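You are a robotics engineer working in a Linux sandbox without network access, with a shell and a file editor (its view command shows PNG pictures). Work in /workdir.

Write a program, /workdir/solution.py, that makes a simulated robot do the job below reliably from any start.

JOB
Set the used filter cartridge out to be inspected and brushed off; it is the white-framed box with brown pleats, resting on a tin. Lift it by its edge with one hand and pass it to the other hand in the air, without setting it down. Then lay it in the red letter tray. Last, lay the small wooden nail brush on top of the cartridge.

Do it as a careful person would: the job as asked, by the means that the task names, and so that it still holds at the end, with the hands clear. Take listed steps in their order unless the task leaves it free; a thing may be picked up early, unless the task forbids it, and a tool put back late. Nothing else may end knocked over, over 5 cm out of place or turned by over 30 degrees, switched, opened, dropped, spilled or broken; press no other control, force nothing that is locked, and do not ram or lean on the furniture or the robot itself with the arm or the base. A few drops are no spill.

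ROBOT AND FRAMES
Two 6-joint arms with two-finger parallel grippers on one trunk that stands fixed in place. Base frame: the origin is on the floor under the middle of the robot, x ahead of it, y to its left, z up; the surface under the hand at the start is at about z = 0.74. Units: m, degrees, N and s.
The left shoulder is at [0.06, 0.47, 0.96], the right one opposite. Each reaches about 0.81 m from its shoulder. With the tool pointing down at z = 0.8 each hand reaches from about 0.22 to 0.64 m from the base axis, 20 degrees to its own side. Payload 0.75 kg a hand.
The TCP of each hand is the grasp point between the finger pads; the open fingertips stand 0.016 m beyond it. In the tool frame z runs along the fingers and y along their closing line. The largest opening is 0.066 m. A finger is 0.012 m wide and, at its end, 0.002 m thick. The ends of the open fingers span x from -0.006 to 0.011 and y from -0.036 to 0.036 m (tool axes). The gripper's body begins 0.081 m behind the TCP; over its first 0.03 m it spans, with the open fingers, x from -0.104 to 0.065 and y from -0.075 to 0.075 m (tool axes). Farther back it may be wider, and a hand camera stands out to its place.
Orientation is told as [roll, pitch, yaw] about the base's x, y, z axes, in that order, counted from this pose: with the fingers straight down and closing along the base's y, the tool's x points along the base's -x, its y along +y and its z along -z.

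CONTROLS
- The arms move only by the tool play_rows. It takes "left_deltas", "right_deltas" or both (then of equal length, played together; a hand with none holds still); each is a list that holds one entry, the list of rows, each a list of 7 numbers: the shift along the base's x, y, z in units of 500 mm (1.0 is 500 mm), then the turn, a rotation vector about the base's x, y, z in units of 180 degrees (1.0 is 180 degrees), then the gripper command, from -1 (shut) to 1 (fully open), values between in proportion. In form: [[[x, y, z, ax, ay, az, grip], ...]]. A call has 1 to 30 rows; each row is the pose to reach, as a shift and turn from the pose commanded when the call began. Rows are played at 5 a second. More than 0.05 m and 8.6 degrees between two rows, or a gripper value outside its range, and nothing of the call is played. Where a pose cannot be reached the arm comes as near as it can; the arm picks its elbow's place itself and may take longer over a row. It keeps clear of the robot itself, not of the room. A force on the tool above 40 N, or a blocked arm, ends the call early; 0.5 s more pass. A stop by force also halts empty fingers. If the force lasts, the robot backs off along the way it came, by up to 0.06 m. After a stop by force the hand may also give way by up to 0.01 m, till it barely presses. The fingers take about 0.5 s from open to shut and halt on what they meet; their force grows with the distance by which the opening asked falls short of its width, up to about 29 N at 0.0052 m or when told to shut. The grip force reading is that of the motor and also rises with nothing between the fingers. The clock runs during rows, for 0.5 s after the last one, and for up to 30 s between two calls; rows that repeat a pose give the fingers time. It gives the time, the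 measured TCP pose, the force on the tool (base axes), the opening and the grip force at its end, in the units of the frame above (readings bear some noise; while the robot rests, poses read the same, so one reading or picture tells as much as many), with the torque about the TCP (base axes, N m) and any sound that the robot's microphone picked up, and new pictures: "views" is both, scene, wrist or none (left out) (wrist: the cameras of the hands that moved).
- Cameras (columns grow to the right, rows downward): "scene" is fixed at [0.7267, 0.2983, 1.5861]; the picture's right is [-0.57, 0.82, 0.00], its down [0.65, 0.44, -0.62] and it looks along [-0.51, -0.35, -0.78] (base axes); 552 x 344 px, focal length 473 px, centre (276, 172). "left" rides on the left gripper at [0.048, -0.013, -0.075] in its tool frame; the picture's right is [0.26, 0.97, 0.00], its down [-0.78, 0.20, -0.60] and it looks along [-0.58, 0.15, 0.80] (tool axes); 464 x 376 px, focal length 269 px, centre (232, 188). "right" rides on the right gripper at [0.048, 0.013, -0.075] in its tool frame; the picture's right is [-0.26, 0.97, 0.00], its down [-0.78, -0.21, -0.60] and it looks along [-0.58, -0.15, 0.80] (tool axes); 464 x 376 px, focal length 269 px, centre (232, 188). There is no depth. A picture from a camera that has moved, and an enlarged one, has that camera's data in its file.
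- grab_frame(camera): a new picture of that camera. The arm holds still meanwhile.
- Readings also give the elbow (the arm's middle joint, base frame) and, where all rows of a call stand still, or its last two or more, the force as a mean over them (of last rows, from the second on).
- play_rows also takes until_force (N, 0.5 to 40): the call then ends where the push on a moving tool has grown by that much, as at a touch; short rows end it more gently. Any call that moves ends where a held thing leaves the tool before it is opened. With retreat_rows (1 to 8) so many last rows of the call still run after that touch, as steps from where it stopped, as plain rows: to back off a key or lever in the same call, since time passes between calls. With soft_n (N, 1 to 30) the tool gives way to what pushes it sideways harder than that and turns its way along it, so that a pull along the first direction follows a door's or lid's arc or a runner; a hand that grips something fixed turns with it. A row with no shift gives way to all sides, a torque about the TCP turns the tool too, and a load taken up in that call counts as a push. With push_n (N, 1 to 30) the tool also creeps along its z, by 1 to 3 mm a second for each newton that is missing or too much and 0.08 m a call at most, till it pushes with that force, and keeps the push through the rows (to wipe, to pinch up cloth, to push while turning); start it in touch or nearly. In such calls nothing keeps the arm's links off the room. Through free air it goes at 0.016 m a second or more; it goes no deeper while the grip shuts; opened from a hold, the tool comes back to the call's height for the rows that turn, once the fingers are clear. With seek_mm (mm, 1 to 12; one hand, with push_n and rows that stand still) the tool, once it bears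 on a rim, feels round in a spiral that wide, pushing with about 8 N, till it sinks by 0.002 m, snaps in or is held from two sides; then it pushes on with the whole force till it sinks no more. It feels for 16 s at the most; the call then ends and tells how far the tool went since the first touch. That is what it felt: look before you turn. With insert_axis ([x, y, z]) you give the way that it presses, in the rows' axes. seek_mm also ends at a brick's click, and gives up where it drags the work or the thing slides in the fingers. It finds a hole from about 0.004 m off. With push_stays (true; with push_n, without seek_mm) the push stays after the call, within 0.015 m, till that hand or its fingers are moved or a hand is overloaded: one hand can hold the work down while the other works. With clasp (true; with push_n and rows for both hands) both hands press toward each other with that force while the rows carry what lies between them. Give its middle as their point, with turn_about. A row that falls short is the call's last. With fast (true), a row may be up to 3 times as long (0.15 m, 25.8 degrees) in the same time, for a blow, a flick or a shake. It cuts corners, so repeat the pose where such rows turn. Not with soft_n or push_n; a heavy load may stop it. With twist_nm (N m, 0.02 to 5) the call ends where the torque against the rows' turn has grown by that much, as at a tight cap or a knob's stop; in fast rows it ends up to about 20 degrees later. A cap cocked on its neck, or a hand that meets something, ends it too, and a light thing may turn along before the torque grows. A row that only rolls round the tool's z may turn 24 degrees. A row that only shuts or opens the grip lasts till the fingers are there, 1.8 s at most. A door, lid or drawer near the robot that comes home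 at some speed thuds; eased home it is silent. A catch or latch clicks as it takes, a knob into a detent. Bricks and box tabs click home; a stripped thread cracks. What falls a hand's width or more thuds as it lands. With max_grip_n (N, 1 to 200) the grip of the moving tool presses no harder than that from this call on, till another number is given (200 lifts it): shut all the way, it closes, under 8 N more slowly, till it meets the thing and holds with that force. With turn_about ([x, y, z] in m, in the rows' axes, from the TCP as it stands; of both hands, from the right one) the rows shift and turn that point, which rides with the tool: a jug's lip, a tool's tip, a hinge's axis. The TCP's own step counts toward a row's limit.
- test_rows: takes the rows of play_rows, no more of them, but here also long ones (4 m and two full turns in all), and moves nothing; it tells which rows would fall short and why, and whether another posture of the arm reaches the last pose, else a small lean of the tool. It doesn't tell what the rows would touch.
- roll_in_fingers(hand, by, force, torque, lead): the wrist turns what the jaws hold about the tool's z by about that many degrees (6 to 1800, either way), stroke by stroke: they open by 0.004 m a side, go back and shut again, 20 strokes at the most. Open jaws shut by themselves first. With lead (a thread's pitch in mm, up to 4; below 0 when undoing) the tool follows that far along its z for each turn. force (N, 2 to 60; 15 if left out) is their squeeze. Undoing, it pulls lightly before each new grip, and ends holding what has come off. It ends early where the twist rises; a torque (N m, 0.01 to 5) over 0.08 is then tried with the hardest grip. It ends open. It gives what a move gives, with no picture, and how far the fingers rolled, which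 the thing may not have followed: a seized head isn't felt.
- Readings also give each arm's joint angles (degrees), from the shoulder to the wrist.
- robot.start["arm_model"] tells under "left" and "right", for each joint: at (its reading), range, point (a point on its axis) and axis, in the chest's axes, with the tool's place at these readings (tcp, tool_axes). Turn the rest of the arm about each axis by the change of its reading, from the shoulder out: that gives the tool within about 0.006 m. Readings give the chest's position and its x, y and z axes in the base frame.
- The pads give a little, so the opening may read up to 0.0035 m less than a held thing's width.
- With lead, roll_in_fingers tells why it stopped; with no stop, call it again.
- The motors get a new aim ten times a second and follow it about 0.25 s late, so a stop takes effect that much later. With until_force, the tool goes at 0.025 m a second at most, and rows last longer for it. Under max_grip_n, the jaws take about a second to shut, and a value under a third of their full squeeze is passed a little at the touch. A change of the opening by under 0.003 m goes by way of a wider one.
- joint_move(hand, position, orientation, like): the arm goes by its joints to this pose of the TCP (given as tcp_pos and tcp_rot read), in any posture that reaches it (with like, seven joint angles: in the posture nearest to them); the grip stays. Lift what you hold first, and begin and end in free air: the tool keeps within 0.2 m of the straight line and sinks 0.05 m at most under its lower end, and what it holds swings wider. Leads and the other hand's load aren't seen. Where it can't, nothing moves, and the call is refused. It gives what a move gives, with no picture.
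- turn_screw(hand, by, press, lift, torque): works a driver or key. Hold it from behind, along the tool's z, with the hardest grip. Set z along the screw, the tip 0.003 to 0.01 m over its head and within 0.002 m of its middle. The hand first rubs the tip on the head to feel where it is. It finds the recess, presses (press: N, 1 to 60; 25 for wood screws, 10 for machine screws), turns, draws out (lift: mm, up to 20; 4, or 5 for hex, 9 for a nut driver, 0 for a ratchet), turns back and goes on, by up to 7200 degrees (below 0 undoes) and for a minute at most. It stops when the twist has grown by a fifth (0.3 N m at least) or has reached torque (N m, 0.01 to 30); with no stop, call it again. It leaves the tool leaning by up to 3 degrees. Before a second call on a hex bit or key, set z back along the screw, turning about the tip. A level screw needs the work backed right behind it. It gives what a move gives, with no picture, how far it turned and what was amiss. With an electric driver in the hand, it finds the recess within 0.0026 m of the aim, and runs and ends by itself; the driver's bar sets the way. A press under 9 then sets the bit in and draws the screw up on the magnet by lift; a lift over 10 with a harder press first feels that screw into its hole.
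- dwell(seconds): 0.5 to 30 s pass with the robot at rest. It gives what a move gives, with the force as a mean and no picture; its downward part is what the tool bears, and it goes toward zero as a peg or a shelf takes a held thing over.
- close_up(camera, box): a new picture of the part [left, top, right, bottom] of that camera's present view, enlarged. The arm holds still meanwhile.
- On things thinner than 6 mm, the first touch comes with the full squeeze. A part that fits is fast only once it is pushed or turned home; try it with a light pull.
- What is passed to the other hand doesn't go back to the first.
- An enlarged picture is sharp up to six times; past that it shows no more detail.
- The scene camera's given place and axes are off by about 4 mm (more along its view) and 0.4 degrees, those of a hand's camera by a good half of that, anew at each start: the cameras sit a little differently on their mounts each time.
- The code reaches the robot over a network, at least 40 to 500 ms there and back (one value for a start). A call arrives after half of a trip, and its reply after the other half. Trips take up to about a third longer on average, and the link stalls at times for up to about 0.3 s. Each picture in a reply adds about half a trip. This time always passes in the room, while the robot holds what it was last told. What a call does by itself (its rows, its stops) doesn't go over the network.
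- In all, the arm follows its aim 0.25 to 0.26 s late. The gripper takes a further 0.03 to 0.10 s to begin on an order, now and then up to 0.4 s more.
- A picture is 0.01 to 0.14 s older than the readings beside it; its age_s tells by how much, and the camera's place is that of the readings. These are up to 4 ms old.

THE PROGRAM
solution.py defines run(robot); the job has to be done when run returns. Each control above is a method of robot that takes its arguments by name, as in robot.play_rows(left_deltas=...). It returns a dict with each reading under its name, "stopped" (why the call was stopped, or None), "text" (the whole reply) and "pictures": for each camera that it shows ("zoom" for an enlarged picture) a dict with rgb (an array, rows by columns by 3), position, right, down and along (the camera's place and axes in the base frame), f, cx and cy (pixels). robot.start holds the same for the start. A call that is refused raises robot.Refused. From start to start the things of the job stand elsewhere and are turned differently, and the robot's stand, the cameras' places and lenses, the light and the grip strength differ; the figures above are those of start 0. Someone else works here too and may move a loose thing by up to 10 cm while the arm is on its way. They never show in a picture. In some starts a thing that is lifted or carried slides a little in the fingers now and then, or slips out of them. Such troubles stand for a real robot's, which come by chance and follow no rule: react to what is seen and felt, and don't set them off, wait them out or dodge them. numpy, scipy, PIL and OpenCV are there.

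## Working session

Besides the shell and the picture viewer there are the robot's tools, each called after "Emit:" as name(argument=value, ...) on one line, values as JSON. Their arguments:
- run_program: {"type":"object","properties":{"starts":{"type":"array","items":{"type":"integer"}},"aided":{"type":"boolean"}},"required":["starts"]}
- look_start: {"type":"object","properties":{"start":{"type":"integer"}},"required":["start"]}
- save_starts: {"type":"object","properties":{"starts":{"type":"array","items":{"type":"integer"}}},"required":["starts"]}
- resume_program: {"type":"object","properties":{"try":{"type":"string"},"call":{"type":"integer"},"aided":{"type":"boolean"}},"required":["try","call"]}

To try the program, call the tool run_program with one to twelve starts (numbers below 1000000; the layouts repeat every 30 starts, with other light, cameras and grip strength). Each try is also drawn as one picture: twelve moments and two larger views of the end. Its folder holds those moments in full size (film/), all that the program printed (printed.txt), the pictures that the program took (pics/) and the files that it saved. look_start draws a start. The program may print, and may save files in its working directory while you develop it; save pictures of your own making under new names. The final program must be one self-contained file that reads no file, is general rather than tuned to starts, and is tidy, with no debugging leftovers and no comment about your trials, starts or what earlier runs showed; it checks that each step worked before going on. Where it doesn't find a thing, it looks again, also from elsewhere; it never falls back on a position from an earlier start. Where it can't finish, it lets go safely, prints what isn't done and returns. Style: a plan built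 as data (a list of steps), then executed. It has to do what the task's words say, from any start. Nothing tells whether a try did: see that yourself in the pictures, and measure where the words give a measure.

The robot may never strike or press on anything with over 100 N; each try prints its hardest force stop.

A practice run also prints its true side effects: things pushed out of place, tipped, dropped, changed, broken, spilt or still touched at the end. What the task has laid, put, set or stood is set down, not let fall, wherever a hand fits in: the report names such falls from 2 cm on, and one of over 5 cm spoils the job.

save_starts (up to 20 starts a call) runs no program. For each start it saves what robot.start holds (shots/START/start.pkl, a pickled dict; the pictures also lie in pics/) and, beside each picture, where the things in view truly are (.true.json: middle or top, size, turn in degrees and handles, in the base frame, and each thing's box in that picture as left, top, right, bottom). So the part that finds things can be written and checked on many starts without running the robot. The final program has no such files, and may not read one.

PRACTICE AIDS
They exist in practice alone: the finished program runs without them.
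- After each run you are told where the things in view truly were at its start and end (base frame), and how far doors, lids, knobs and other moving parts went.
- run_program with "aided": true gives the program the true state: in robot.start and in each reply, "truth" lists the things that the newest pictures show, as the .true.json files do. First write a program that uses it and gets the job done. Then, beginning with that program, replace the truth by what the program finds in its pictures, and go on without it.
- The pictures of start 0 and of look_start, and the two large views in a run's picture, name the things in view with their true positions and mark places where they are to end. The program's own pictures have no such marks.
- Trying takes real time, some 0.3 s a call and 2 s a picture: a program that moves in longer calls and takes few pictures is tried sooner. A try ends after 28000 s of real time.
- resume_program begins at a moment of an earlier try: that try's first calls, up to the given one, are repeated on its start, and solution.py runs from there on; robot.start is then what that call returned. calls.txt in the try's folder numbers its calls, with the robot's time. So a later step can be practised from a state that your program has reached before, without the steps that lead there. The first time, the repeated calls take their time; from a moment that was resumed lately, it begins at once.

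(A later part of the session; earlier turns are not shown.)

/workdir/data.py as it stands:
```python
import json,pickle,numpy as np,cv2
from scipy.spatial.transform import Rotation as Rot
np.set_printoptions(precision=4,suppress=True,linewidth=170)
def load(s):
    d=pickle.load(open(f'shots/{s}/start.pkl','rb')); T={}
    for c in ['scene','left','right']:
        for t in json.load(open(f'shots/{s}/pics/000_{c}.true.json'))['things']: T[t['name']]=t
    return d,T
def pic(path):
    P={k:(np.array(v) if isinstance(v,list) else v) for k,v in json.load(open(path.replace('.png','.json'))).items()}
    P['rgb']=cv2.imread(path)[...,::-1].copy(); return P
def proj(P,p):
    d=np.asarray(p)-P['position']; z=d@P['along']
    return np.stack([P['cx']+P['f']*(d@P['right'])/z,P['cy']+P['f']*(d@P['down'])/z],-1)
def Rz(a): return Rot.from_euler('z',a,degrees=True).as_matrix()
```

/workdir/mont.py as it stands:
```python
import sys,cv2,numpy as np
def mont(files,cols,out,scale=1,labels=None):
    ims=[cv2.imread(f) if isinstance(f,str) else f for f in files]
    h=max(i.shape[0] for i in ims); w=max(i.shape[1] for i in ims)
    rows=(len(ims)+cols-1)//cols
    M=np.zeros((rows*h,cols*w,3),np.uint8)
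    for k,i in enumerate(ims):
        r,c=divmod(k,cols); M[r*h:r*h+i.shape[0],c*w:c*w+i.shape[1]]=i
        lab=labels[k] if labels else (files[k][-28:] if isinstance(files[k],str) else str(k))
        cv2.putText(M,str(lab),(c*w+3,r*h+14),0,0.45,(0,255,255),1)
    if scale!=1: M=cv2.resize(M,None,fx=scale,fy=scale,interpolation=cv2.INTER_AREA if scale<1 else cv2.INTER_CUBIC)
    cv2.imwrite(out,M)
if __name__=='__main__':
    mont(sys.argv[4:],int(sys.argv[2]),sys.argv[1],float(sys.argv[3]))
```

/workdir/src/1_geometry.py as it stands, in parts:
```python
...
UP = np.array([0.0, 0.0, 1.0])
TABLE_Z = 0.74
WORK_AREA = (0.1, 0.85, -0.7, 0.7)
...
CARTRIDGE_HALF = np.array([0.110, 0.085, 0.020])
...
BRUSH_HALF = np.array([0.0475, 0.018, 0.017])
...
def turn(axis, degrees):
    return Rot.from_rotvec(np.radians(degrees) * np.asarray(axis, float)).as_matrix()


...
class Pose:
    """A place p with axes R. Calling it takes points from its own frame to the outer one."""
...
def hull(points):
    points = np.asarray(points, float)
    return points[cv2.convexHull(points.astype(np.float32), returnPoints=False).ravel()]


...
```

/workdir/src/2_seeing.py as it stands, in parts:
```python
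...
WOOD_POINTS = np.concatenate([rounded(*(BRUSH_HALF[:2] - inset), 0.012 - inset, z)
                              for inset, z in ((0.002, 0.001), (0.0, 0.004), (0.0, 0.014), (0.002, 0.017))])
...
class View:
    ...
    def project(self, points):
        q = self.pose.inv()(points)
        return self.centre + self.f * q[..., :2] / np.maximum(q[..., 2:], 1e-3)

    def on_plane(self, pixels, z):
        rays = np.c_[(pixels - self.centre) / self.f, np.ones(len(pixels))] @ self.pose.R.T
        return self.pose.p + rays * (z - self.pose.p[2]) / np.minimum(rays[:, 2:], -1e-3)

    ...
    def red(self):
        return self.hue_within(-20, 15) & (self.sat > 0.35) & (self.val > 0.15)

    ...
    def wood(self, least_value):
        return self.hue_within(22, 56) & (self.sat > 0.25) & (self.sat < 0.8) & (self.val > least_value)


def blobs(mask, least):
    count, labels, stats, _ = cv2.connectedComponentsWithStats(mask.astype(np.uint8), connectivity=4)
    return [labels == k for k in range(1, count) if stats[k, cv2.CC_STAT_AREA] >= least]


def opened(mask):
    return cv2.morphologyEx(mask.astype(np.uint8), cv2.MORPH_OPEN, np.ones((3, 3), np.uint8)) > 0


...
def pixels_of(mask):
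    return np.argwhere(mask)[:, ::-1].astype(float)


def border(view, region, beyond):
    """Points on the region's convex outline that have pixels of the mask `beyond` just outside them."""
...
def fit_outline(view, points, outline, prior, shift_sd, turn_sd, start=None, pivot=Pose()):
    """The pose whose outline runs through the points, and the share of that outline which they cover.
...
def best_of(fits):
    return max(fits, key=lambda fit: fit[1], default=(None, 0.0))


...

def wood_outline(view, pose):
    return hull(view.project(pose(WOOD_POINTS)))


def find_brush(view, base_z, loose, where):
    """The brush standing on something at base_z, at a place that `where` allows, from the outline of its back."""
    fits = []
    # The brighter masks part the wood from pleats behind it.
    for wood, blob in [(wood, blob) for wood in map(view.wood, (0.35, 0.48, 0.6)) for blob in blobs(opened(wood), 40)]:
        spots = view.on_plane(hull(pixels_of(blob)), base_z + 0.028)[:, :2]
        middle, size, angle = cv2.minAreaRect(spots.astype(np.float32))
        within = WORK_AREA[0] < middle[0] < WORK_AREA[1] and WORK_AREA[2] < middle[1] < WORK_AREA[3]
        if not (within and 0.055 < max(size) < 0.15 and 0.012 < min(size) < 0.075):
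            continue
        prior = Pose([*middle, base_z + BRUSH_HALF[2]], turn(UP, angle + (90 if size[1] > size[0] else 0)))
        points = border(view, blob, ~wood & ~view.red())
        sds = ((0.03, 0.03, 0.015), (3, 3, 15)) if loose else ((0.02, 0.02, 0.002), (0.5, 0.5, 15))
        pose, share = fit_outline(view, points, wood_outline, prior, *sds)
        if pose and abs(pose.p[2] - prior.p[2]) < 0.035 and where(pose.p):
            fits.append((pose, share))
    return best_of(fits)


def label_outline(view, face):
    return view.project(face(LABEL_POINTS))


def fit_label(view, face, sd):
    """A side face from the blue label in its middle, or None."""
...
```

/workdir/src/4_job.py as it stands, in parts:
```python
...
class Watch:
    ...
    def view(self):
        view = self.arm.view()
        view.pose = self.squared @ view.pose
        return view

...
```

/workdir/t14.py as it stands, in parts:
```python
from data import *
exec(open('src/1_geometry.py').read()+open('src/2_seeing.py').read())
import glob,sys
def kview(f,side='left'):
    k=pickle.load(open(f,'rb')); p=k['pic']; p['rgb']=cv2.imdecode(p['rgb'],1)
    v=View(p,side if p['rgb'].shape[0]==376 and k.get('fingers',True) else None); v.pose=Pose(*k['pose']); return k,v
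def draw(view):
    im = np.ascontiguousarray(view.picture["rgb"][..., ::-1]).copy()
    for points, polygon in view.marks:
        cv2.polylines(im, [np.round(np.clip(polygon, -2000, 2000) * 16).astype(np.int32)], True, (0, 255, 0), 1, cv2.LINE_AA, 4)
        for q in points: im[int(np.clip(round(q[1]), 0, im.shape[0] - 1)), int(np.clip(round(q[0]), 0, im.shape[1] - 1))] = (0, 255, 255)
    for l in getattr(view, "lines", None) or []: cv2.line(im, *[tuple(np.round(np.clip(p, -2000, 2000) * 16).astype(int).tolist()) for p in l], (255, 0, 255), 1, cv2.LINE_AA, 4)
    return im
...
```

View /workdir/v/m1.jpg

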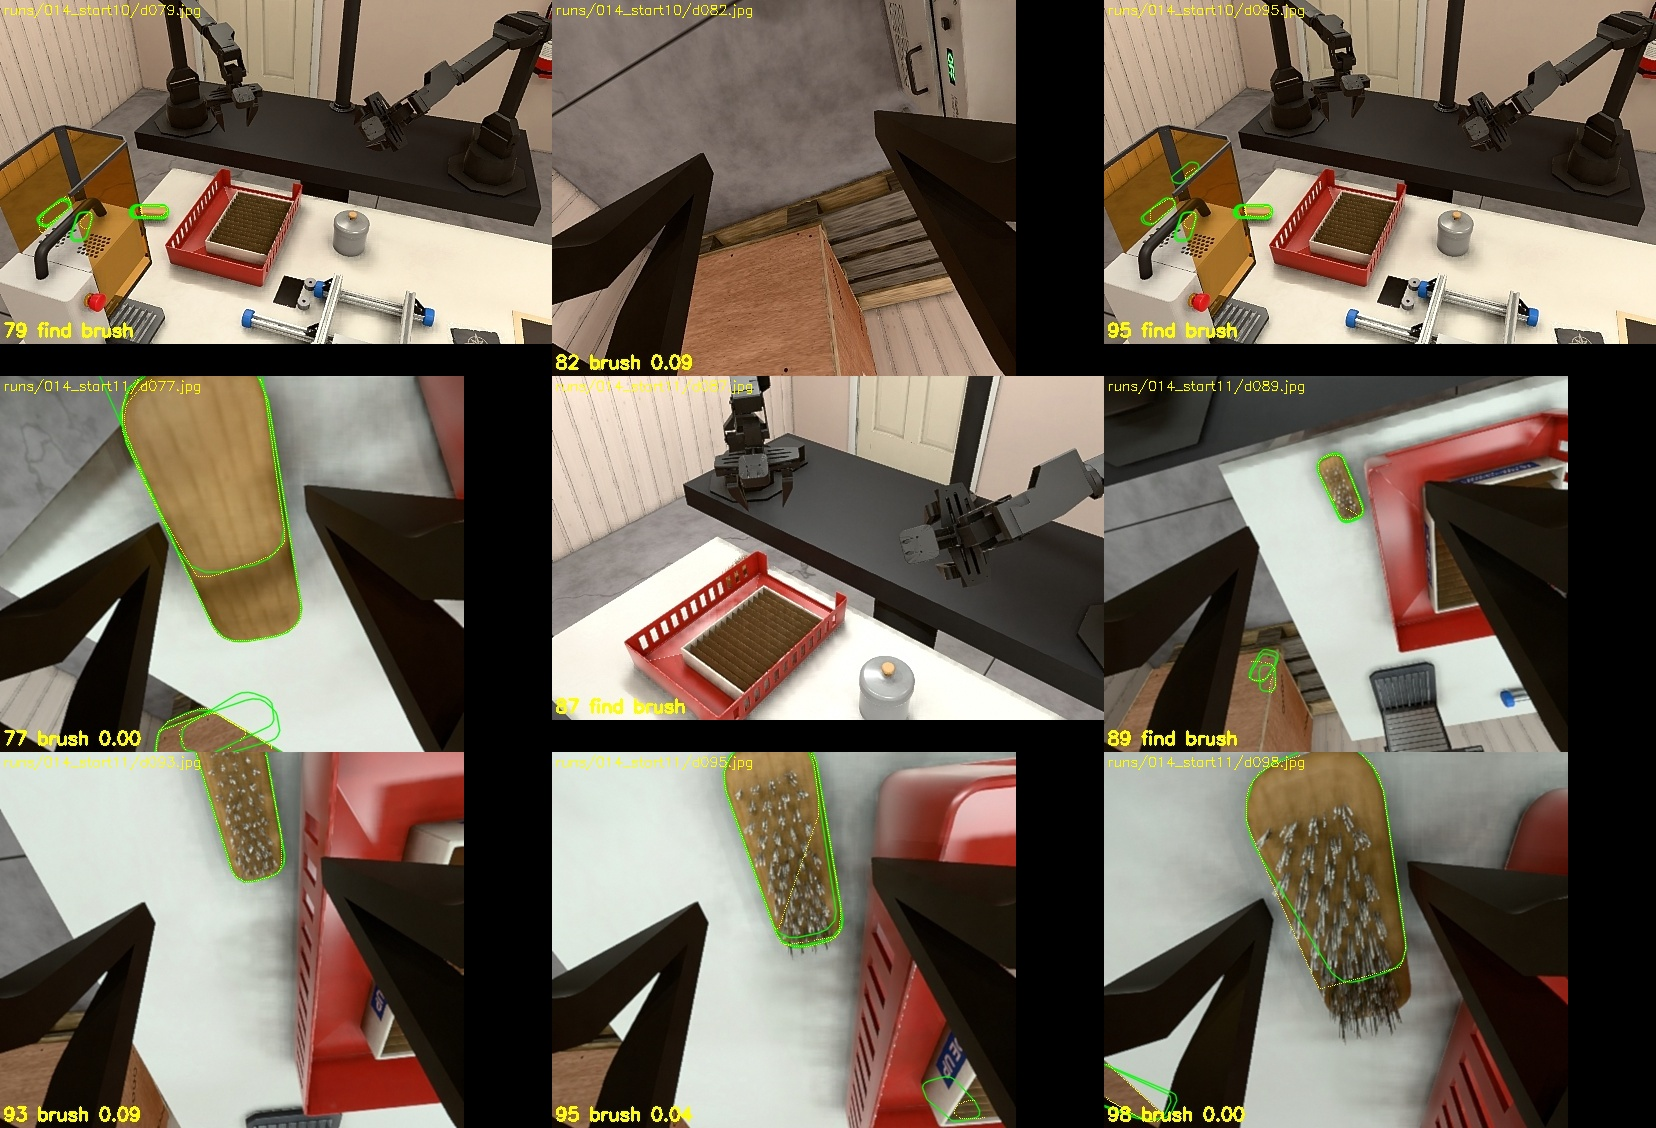

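```bash
cd /workdir && grep -H "in hand" runs/01[234]*/printed.txt | awk -F'tcp' '{split($1,a,":"); print a[1], $2}' | awk '{k=$1; $1=""; v[k]=v[k] $0} END{for(k in v) print k, v[k]}' | sort; echo; sed -n '1,/watch tray/p' runs/014_start8/printed.txt | cut -c1-170; sed -n '1,/watch tray/p' runs/014_start11/printed.txt | cut -c1-170
```

```text
runs/012_start17/printed.txt  [21.9 -2.4 0.3] [21.7 -2.2 0.6]
runs/012_start21/printed.txt  [21.6 -0.9 0.8] [21.6 -0.1 1.2]
runs/012_start22/printed.txt  [19.2 -0.6 -0.1] [19.6 -1. 0.1]
runs/012_start28/printed.txt  [20.9 -0. -1.1] [21.5 -0.2 -1.3]
runs/012_start31/printed.txt  [21.3 -0.8 -0.1] [21.4 -0.7 -0.4]
runs/012_start38/printed.txt  [20.6 -1.6 -1.9] [15.7 -1.2 -1.7]
runs/013_start0/printed.txt  [21.1 -0.3 1. ] [21.5 0.3 1.4]
runs/013_start2/printed.txt  [22.2 -2.2 -0.6] [21.9 -2.6 -0.3]
runs/013_start28/printed.txt  [22.6 -0.2 1. ] [22.8 -0.3 1.3]
runs/013_start4/printed.txt  [18.8 -3.6 -2.9] [18.7 -3.5 -2.8]
runs/013_start5/printed.txt  [22.1 0.8 -1.9] [21.7 0.6 -1.4]
runs/013_start6/printed.txt  [22.6 -1.1 0.4] [23. -1.2 0.7]
runs/014_start10/printed.txt  [21.9 -1.9 -2.2] [21.8 -2. -1.9] [22.1 -1.9 -2.4] [22.1 -1.8 -2.3]
runs/014_start11/printed.txt  [23.4 0.2 -0.7] [22.7 0.4 -0.5]
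runs/014_start12/printed.txt  [23. -1.5 -0.9] [23.2 -1.6 -0.9]
runs/014_start13/printed.txt  [22.5 -1.5 -0.1] [22.9 -1.7 -0.2]
runs/014_start28/printed.txt  [23.2 -0.3 1.3] [23.4 -0.3 1.6]
runs/014_start7/printed.txt  [22.8 -0.8 2.3] [22.9 -0.6 2. ]
runs/014_start8/printed.txt  [21.6 1.2 3.2] [21.4 1.4 3.5]
runs/014_start9/printed.txt  [21.4 0.9 2.9] [21.8 1.2 2.8]

  1   0.0 find tray p [ 0.402 -0.154  0.737] yaw -1 tilt 0 share 0.73 err [-8. -4. -3.] 
  2   0.0 find cartridge p [0.362 0.143 0.869] yaw -0 tilt 0 share 0.57 err [-8. -7. -1.] 
  4   5.2 look p [0.36  0.152 0.856] yaw -2 tilt 4 share 0.95 err [-10.   2. -14.] 
  6   7.7 line up l m0.46 d [ 19.1  -0.  -12.7] [-0.2 -0.   1.2] tcp [-99.2   1.3  59.3]
  6   7.7 lean 0.55 l m0.46 d [ 0.  -4.2  0. ] [-0.1 -1.9 -0.5] tcp [-97.2   4.5  62.5]
  9  13.0 slide -0.025 l m0.40 d [-10.2   0.    9.6] [-0.  -0.  -0.1] tcp [-30.9   0.2  -8.7]
 11  15.1 slide -0.025 l m0.72 d [-0.8  0.   0.1] [-0.1 -0.  -1.2] tcp [-40.4  -0.8  -1.2]
 13  17.1 slide 0.010 l m0.74 d [1.4 0.  0.5] [ 0.1 -0.  -0.5] tcp [-8.   0.   1.6]
 15  19.1 slide 0.038 l m0.69 d [0.4 0.  0. ] [-0.8 -0.  -0.4] tcp [21.7 -0.4  0. ]
 17  21.0 shut l [0.358 0.205 0.864] [-87.8, -1.7, -3.3] o 0.0403 g 25.0 | cart [0.37, 0.149, 0.87] y-90.0 t2 z[0.847, 0.893] [0.41, -0.15, 0.772]
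 19  23.4 lifted l [0.357 0.205 0.969] [-87.4, -0.8, -3.5] o 0.0403 g 24.9 | cart [0.368, 0.149, 0.977] y-91.0 t3 z[0.951, 1.003] [0.41, -0.15, 0.772]
 22  28.7 offered l [0.378 0.066 0.965] [-89.2, 0.2, -0.1] o 0.0403 g 24.3 | cart [0.395, 0.011, 0.975] y-87.0 t5 z[0.944, 1.006] [0.41, -0.15, 0.772]
 23  28.7 look p [0.393 0.017 0.98 ] yaw 3 tilt 7 share 0.95 err [-2.  6.  5.] 
 25  31.8 line up r m1.00 d [ -9.3 -20.4  28.2] [-1.8  0.   0.3] tcp [-69.6  20.3  20.3]
 25  31.8 lean 0.00 r m1.00 d [0. 0. 0.] [0. 0. 0.] tcp [-69.6  20.3  20.3]
 27  33.5 line up r m1.00 d [2.  4.2 1.1] [ 0.2 -0.   0.7] tcp [-82.   -6.1  49.4]
 27  33.5 lean 0.40 r m1.00 d [-0.  -0.2  0. ] [-0.8 -2.8 -1.5] tcp [-79.3  -8.7  53.2]
 30  37.7 slide -0.025 r m1.00 d [-8.7 -3.8 -2.6] [ 0.2  0.  -0.5] tcp [-31.4   4.4   3.8]
 32  39.3 slide -0.025 r m1.00 d [-0.6 -0.8  1. ] [-0.1  0.   0.2] tcp [-41.2  -0.5  -2.5]
 34  41.3 slide 0.010 r m1.00 d [-0.3  1.3 -3.7] [ 0.3  0.  -0.2] tcp [-4.  -0.8  4.4]
 36  42.9 slide 0.010 r m1.00 d [-0.6 -0.5  0.1] [-0.  0.  0.] tcp [-5.   1.1 -1.8]
 38  44.8 slide 0.038 r m1.00 d [ 0.5  0.4 -2.9] [ 0.2 -0.   0. ] tcp [20.9 -1.2  5.1]
 40  46.4 slide 0.038 r m1.00 d [-0.7 -0.3 -0.2] [-0.1 -0.  -0.3] tcp [21.7  0.3 -1.9]
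 42  48.3 shut r [ 0.42  -0.062  0.993] [91.6, 5.4, 1.2] o 0.0395 g 25.2 | cart [0.396, 0.01, 0.972] y-87.0 t3 z[0.945, 0.999] [0.41, -0.15, 0.772]
 45  52.2 passed r [ 0.419 -0.061  0.989] [91.2, 5.7, 1.3] o 0.0395 g 24.5 | cart [0.395, 0.01, 0.968] y-87.0 t3 z[0.94, 0.996] [0.41, -0.15, 0.772]
 49  60.3 watch tray p [ 0.406 -0.156  0.739] yaw 177 tilt 2 share 0.92 err [-4. -6. -1.] 
  1   0.0 find tray p [ 0.409 -0.154  0.74 ] yaw 0 tilt 0 share 0.56 err [-1. -4. -0.] 
  2   0.0 find cartridge p [0.365 0.147 0.866] yaw 0 tilt 0 share 0.89 err [-5. -3. -4.] 
  4   5.4 look p [0.37  0.153 0.855] yaw 1 tilt 5 share 0.95 err [  0.   3. -15.] 
  6   8.3 line up l m0.48 d [ 13.5   0.  -15.2] [-2.  -0.   0.1] tcp [-95.3  -3.3  60.2]
  6   8.3 lean 0.54 l m0.48 d [ 0.  -8.2  0. ] [ 0.3 -0.8  0.5] tcp [-94.4   6.   61.5]
  9  12.4 slide -0.025 l m0.54 d [-6.3  0.   7. ] [-0.5  0.  -1.8] tcp [-34.   -1.7  -8.3]
 11  13.8 slide -0.025 l m0.70 d [ 1.1 -0.  -0.4] [ 0.3 -0.   0. ] tcp [-43.    1.8  -0.3]
 13  15.8 slide 0.010 l m0.65 d [-1.  0.  2.] [-0.2 -0.  -0.5] tcp [-4.5 -2.1 -0.9]
 15  17.7 slide 0.038 l m0.56 d [2.  0.  0.3] [-0.6  0.  -1.5] tcp [20.1  0.6 -0.9]
 17  19.5 shut l [0.361 0.209 0.859] [-87.1, -0.2, 0.0] o 0.04 g 20.7 | cart [0.37, 0.149, 0.87] y-90.0 t3 z[0.846, 0.894] [0.41, -0.15, 0.772]
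 19  21.7 lifted l [0.361 0.208 0.965] [-86.5, 0.4, -0.1] o 0.04 g 19.9 | cart [0.367, 0.149, 0.974] y-91.0 t1 z[0.952, 0.995] [0.41, -0.15, 0.772]
 22  26.8 offered l [0.378 0.064 0.964] [-89.2, 0.5, -0.1] o 0.0399 g 20.2 | cart [0.385, 0.006, 0.975] y-91.0 t3 z[0.949, 1.0] [0.41, -0.15, 0.772]
 23  26.8 look p [0.38  0.002 0.949] yaw -2 tilt 9 share 0.96 err [ -5.  -4. -26.] 
 26  30.4 line up r m1.00 d [14.1  9.7 -6.8] [ 2.4 -0.   4.3] tcp [-95.8  -1.   54.6]
 26  30.4 lean 0.43 r m1.00 d [ 0.  -1.1  0. ] [-0.3 -2.8 -0.3] tcp [-93.1  -0.6  59.2]
 28  33.2 slide -0.025 r m1.00 d [-3.3  3.2  6.9] [-0.   0.   1.5] tcp [-38.   -3.2  -8.8]
 30  34.8 slide -0.025 r m1.00 d [-0.3 -0.1 -0.8] [-0.  -0.  -0.2] tcp [-39.6  -2.6  -0.1]
 33  38.0 slide 0.010 r m1.00 d [-0.9 -1.2  1.5] [-0.1 -0.  -0.1] tcp [-5.2  1.4 -0.5]
 35  39.8 slide 0.038 r m1.00 d [-0.4 -0.5  1.2] [-0.2 -0.  -0.4] tcp [22.7  0.3 -1.5]
 37  41.6 shut r [ 0.367 -0.05   0.969] [84.0, 1.3, 3.3] o 0.04 g 21.1 | cart [0.386, 0.005, 0.974] y-91.0 t3 z[0.949, 0.999] [0.41, -0.15, 0.772]
 40  45.2 passed r [ 0.368 -0.05   0.966] [83.7, 1.5, 3.2] o 0.04 g 21.1 | cart [0.387, 0.005, 0.97] y-91.0 t3 z[0.945, 0.996] [0.41, -0.15, 0.772]
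 44  53.2 watch tray p [ 0.419 -0.152  0.736] yaw 0 tilt 1 share 0.98 err [ 9. -2. -4.] 
```

```bash
cd /workdir && sed -n '/passed/,/stood/p' runs/014_start10/printed.txt | cut -c1-190; sed -n '/passed/,/survey/p' runs/012_start38/printed.txt | cut -c1-190; cd runs/014_start10; ls k*watch*
```

```text
 34  39.6 passed r [ 0.387 -0.062  0.965] [92.2, -2.1, -0.2] o 0.0395 g 29.3 | cart [0.383, 0.004, 0.961] y-91.0 t2 z[0.937, 0.986] [0.41, -0.15, 0.772]
 38  47.5 watch tray p [ 0.408 -0.164  0.74 ] yaw -2 tilt 1 share 0.96 err [ -2. -14.   0.] 
 41  52.2 in hand r m1.00 d [0.1 2.  2.3] [ 0.5  0.  -0.1] tcp [21.9 -1.9 -2.2]
 42  52.2 watch 0.73 tray [ 0.409 -0.164] rel [  0.   9. 187.] yaw -3.5 tilt 34.8 share 0.72 err [ 3. -6. -2.] | cart [0.407, -0.135, 0.929] y-93.0 t36 z[0.858, 1.001]
 44  54.5 watch 0.66 tray [ 0.408 -0.164] rel [ -4.  36. 155.] yaw -0.8 tilt 33.8 share 0.86 err [-0. -1. -0.] | cart [0.406, -0.113, 0.895] y-90.0 t34 z[0.828, 0.962]
 46  56.7 in hand r m1.00 d [0.1 2.  1.9] [ 0.6  0.  -0.1] tcp [21.8 -2.  -1.9]
 47  56.7 watch 0.68 tray [ 0.408 -0.164] rel [ -9.  38. 105.] yaw -1.9 tilt 34.2 share 0.74 err [-6.  6.  9.] | cart [0.407, -0.118, 0.836] y-90.0 t34 z[0.772, 0.901]
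 49  58.7 in hand r m1.00 d [-0.3  1.9  2.4] [ 0.5  0.  -0.1] tcp [22.1 -1.9 -2.4]
 50  58.7 watch 0.68 tray [ 0.408 -0.164] rel [11. 20. 85.] yaw 2.0 tilt 32.5 share 0.95 err [ 3. -3. -3.] | cart [0.418, -0.127, 0.828] y-90.0 t33 z[0.761, 0.894]
 52  60.8 in hand r m1.00 d [0.  1.8 2.3] [ 0.5  0.  -0.1] tcp [22.1 -1.8 -2.3]
 53  60.8 watch 0.68 tray [ 0.408 -0.164] rel [-1. 31. 98.] yaw 0.2 tilt 33.4 share 0.94 err [ 2. -4. -2.] | cart [0.407, -0.115, 0.84] y-89.0 t33 z[0.774, 0.906]
 55  63.9 stood r [ 0.408 -0.168  0.848] [59.5, -2.1, 2.4] o 0.0395 g 29.3 | cart [0.405, -0.115, 0.81] y-90.0 t33 z[0.745, 0.874] [0.41, -0.15, 0.772]
 47  61.9 passed r [ 0.431 -0.059  1.   ] [88.5, 4.9, 3.0] o 0.0396 g 26.0 | cart [0.408, 0.011, 0.974] y-87.0 t7 z[0.94, 1.008] [0.41, -0.15, 0.772]
 51  71.3 watch tray p [ 0.406 -0.159  0.739] yaw 176 tilt 2 share 0.86 err [-4. -9. -1.] 
 54  76.7 in hand r m1.00 d [1.4 1.7 1.9] [ 0.1  0.  -0.3] tcp [20.6 -1.6 -1.9]
 55  76.7 watch 0.67 tray [ 0.406 -0.159] rel [ 10. -19. 179.] yaw -2.9 tilt 37.7 share 0.80 err [ 2.  2. -1.] | cart [0.402, -0.129, 0.92] y-97.0 t38 z[0.844, 0.995]
 57  79.6 watch 0.62 tray [ 0.407 -0.159] rel [  5. -27. 149.] yaw -0.2 tilt 33.8 share 0.88 err [ 1.  3. -1.] | cart [0.406, -0.12, 0.89] y-90.0 t34 z[0.824, 0.956]
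 59  82.1 in hand r m1.00 d [4.8 1.2 1.7] [ 0.2  0.  -0.1] tcp [15.7 -1.2 -1.7]
 60  82.1 watch 0.64 tray [ 0.407 -0.159] rel [  1. -31.  88.] yaw 1.8 tilt 33.7 share 0.94 err [-3.  5. -5.] | cart [0.406, -0.114, 0.833] y-88.0 t34 z[0.766, 0.9]
 62  84.9 stood r [ 0.419 -0.174  0.864] [62.6, 4.6, -1.8] o 0.0396 g 26.6 | cart [0.4, -0.11, 0.808] y-90.0 t33 z[0.744, 0.872] [0.41, -0.15, 0.772]
 64  87.9 open r [ 0.418 -0.174  0.862] [62.5, 5.1, -2.0] o 0.0657 g 0.4 | cart [0.4, -0.112, 0.801] y-90.0 t27 z[0.744, 0.857] [0.41, -0.15, 0.772]
 66  91.1 propped r m1.00 d [-1.2 16.3  8. ] [-0.1  0.   0.9] tcp [ 22.6 -16.7   3.9]
 66  91.1 edge in tool [ 0.0163 -0.0309 -0.0119] reaching 0.027871217848259112
 67  91.1 steep r [ 0.426 -0.165  0.853] [48.7, 4.7, -2.0] o 0.0658 g 1.4 | cart [0.406, -0.111, 0.802] y-90.0 t28 z[0.744, 0.859] [0.41, -0.149, 0.772]
 69  94.0 drawn r [ 0.427 -0.176  0.862] [48.8, 4.7, -2.4] o 0.0657 g 0.3 | cart [0.406, -0.111, 0.802] y-90.0 t28 z[0.744, 0.86] [0.41, -0.149, 0.772]
 71  97.1 low r [ 0.425 -0.178  0.835] [48.8, 4.6, -1.9] o 0.0657 g 0.9 | cart [0.403, -0.113, 0.789] y-90.0 t18 z[0.744, 0.834] [0.41, -0.149, 0.772]
 75 106.3 survey p [ 0.393 -0.134  0.739] yaw -5 tilt 4 share 0.39 err [-10. -20. -25.] 
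k038_watch.pkl
k042_watch.pkl
k044_watch.pkl
k047_watch.pkl
k050_watch.pkl
k053_watch.pkl
```

```bash
cd /workdir && python3 - <<'E'
import cv2
from mont import mont
fs=['runs/014_start10/d047.jpg','runs/014_start10/d050.jpg','runs/014_start10/d044.jpg']
mont([cv2.resize(cv2.imread(f)[90:300,130:370],None,fx=2.6,fy=2.6,interpolation=cv2.INTER_CUBIC) for f in fs],3,'v/m1.jpg',1,fs)
E
```

```text
(no output)
```

View /workdir/v/m1.jpg

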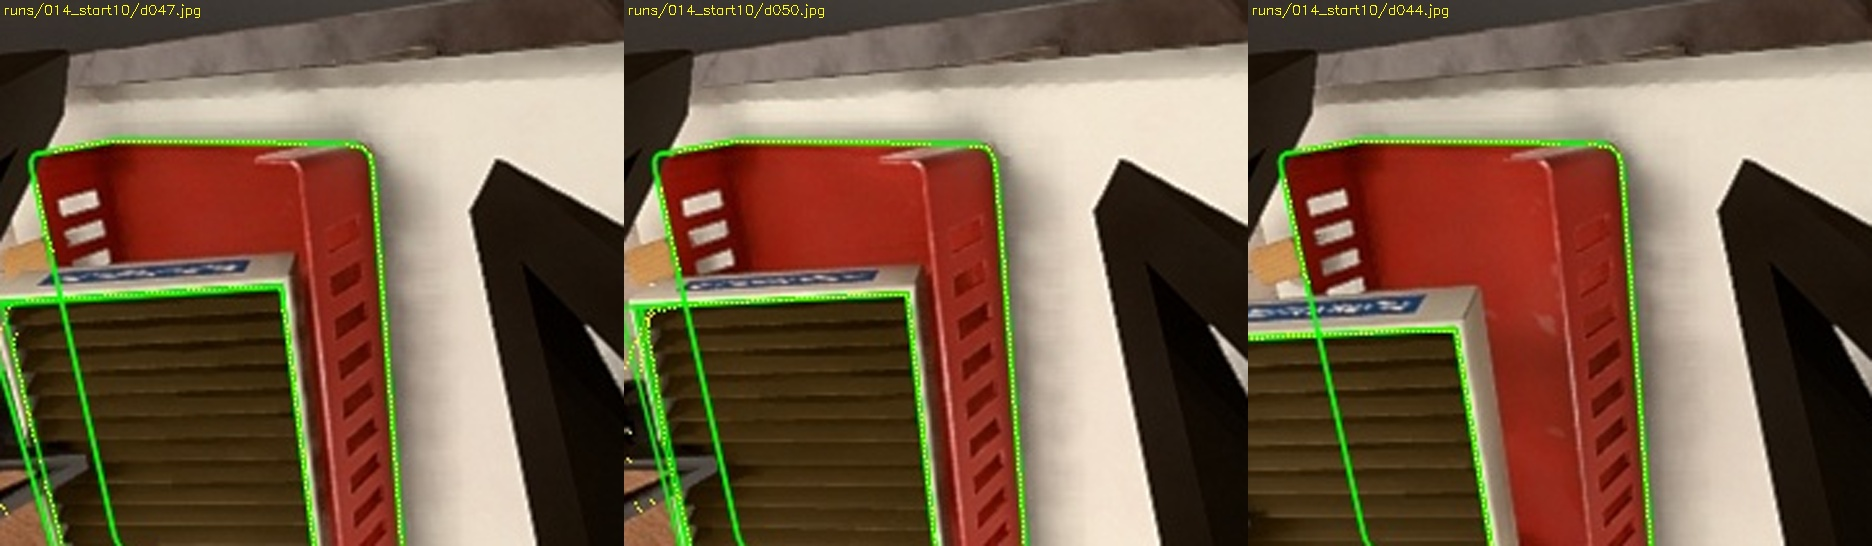

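```bash
cd /workdir && python3 - <<'E'
p='src/2_seeing.py'; s=open(p).read()
old=s[s.index('def wood_outline('):s.index('def label_outline(')]
new='''def wood_outline(view, pose):
    return hull(view.project(pose(WOOD_POINTS)))


def find_brush(view, base_z, loose, where):
    """The brush standing on something at base_z, at a place that `where` allows, from the outline of its back."""
    fits = []
    # The brighter masks part the wood from pleats behind it.
    for blob in [blob for least in (0.35, 0.48, 0.6) for blob in blobs(opened(view.wood(least)), 40)]:
        spots = view.on_plane(hull(pixels_of(blob)), base_z + 0.028)[:, :2]
        middle, size, angle = cv2.minAreaRect(spots.astype(np.float32))
        within = WORK_AREA[0] < middle[0] < WORK_AREA[1] and WORK_AREA[2] < middle[1] < WORK_AREA[3]
        if not (within and 0.055 < max(size) < 0.15 and 0.012 < min(size) < 0.075):
            continue
        prior = Pose([*middle, base_z + BRUSH_HALF[2]], turn(UP, angle + (90 if size[1] > size[0] else 0)))
        behind = view.sat < 0.6 * np.median(view.sat[blob])
        if loose:
            behind |= view.red()
        if base_z > TABLE_Z + CARTRIDGE_HALF[2]:
            behind |= view.val < 0.65 * np.median(view.val[blob])
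        sds = ((0.03, 0.03, 0.015), (3, 3, 15)) if loose else ((0.02, 0.02, 0.002), (0.5, 0.5, 15))
        pose, share = fit_outline(view, border(view, blob, behind), wood_outline, prior, *sds)
        if pose and abs(pose.p[2] - prior.p[2]) < 0.035 and where(pose.p):
            fits.append((pose, share))
    return best_of(fits)


'''
s=s.replace(old,new)
open(p,'w').write(s)
E
cat > t18.py <<'E'
from t14 import *
import time
np.set_printoptions(precision=3,suppress=True,linewidth=200)
from mont import mont
bad=[];labs=[]
for f in sorted(glob.glob(sys.argv[1])):
    k=pickle.load(open(f,'rb'))
    if not ('brush' in k['tag'] or 'on top' in k['tag']): continue
    k,v=kview(f,'right')
    T=np.array(k['known']['nail brush']['centre'])
    loose=k['pic']['rgb'].shape[0]==376 and 'on top' not in k['tag']
    P=k['result'] and Pose(*k['result'])
    base=0.74 if 'on top' not in k['tag'] else (P.p[2]-0.017 if P else 0.777)
    c,s=find_brush(v,base,loose,lambda p:True)
    e=c and ((c.p-T)*1000).round()
    if 'on top' in k['tag'] and T[2]<0.78:
        if s>0.4: print('false?',f,s,c.p)
        continue
    if s<0.7 or np.abs(e).max()>20:
        print(f[5:].ljust(30),k['tag'],'%.2f'%s,e,'was',P and ((P.p-T)*1000).round()); bad.append(draw(v)); labs.append(f[5:]+' %.2f'%s)
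mont(bad[:20],4,'v/m1.jpg',0.85,labs)
E
python3 t18.py 'runs/01[234]*/k*.pkl'; cat t5.py
```

```text
012_start22/k072_find.pkl      find brush 0.63 [  3. -15.  -0.] was [  3. -15.   0.]
012_start22/k077_brush.pkl     brush 0.04 0.00 None was None
false? runs/012_start31/k069_on.pkl 0.5667723150051628 [0.711 0.468 0.79 ]
012_start38/k078_find.pkl      find brush 0.99 [ 3. 25.  0.] was [ 3. 25.  0.]
012_start38/k101_on.pkl        on top 0.98 [ 13. -26. -16.] was [ 14. -26. -17.]
013_start28/k069_brush.pkl     brush 0.09 0.00 None was None
013_start28/k078_brush.pkl     brush 0.09 0.00 None was None
013_start28/k087_brush.pkl     brush 0.09 0.00 None was None
013_start28/k095_brush.pkl     brush 0.09 0.00 None was None
013_start28/k103_brush.pkl     brush 0.09 0.00 None was None
013_start28/k112_brush.pkl     brush 0.09 0.00 None was None
013_start28/k121_brush.pkl     brush 0.09 0.00 None was None
false? runs/013_start4/k066_on.pkl 0.4778409692632274 [ 0.406 -0.337  0.792]
013_start5/k073_brush.pkl      brush 0.04 0.68 [ 7. -0. -2.] was None
false? runs/013_start6/k063_on.pkl 0.6178540730825747 [ 0.397 -0.383  0.798]
013_start6/k071_brush.pkl      brush 0.04 0.00 None was None
false? runs/013_start6/k075_on.pkl 0.4074051640271126 [ 0.307 -0.41   0.796]
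false? runs/014_start10/k068_on.pkl 0.527432716726529 [0.726 0.435 0.794]
014_start10/k074_brush.pkl     brush 0.04 0.00 None was None
false? runs/014_start10/k078_on.pkl 0.51611227495068 [0.722 0.429 0.794]
014_start10/k082_brush.pkl     brush 0.09 0.00 None was None
false? runs/014_start10/k086_on.pkl 0.6838982084695535 [0.742 0.456 0.794]
014_start10/k090_brush.pkl     brush 0.09 0.00 None was None
false? runs/014_start10/k094_on.pkl 0.5460879477622246 [ 0.415 -0.378  0.793]
014_start11/k069_find.pkl      find brush 0.67 [ 3. -2. -0.] was [ 2. -2.  0.]
014_start11/k087_find.pkl      find brush 0.00 None was None
014_start11/k093_brush.pkl     brush 0.09 0.67 [  2.  -4. -14.] was [  2.  -4. -14.]
014_start11/k098_brush.pkl     brush 0.00 0.39 [-25.  -2. -15.] was [ -5.   2. -23.]
false? runs/014_start13/k065_on.pkl 0.5025192280087546 [0.676 0.394 0.793]
014_start28/k074_brush.pkl     brush 0.00 0.64 [-3. -1. -2.] was [-4. -1. -2.]
from data import *
import time
from mont import mont
exec(open('solution.py').read())
for s in range(40):
    d,T=load(s); V=View(d['pictures']['scene']); t0=time.time()
    c,q=find_cartridge(V,.85,False); t,r=find_tray(V,False); b,u=find_brush(V,.74,False); B=T['nail brush']
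    V2=View(d['pictures']['right'],'right'); b2,u2=find_brush(V2,.74,True)
    f=lambda b,u: '%s %4.0f %.2f'%(((b.p-B['centre'])*1000).round(),wrapped(b.yaw()-B['yaw'],180),u) if b else 'none'
    print(s,'%.2f %.2f'%(q,r),f(b,u),'|',f(b2,u2),'%.1f'%(time.time()-t0))
```

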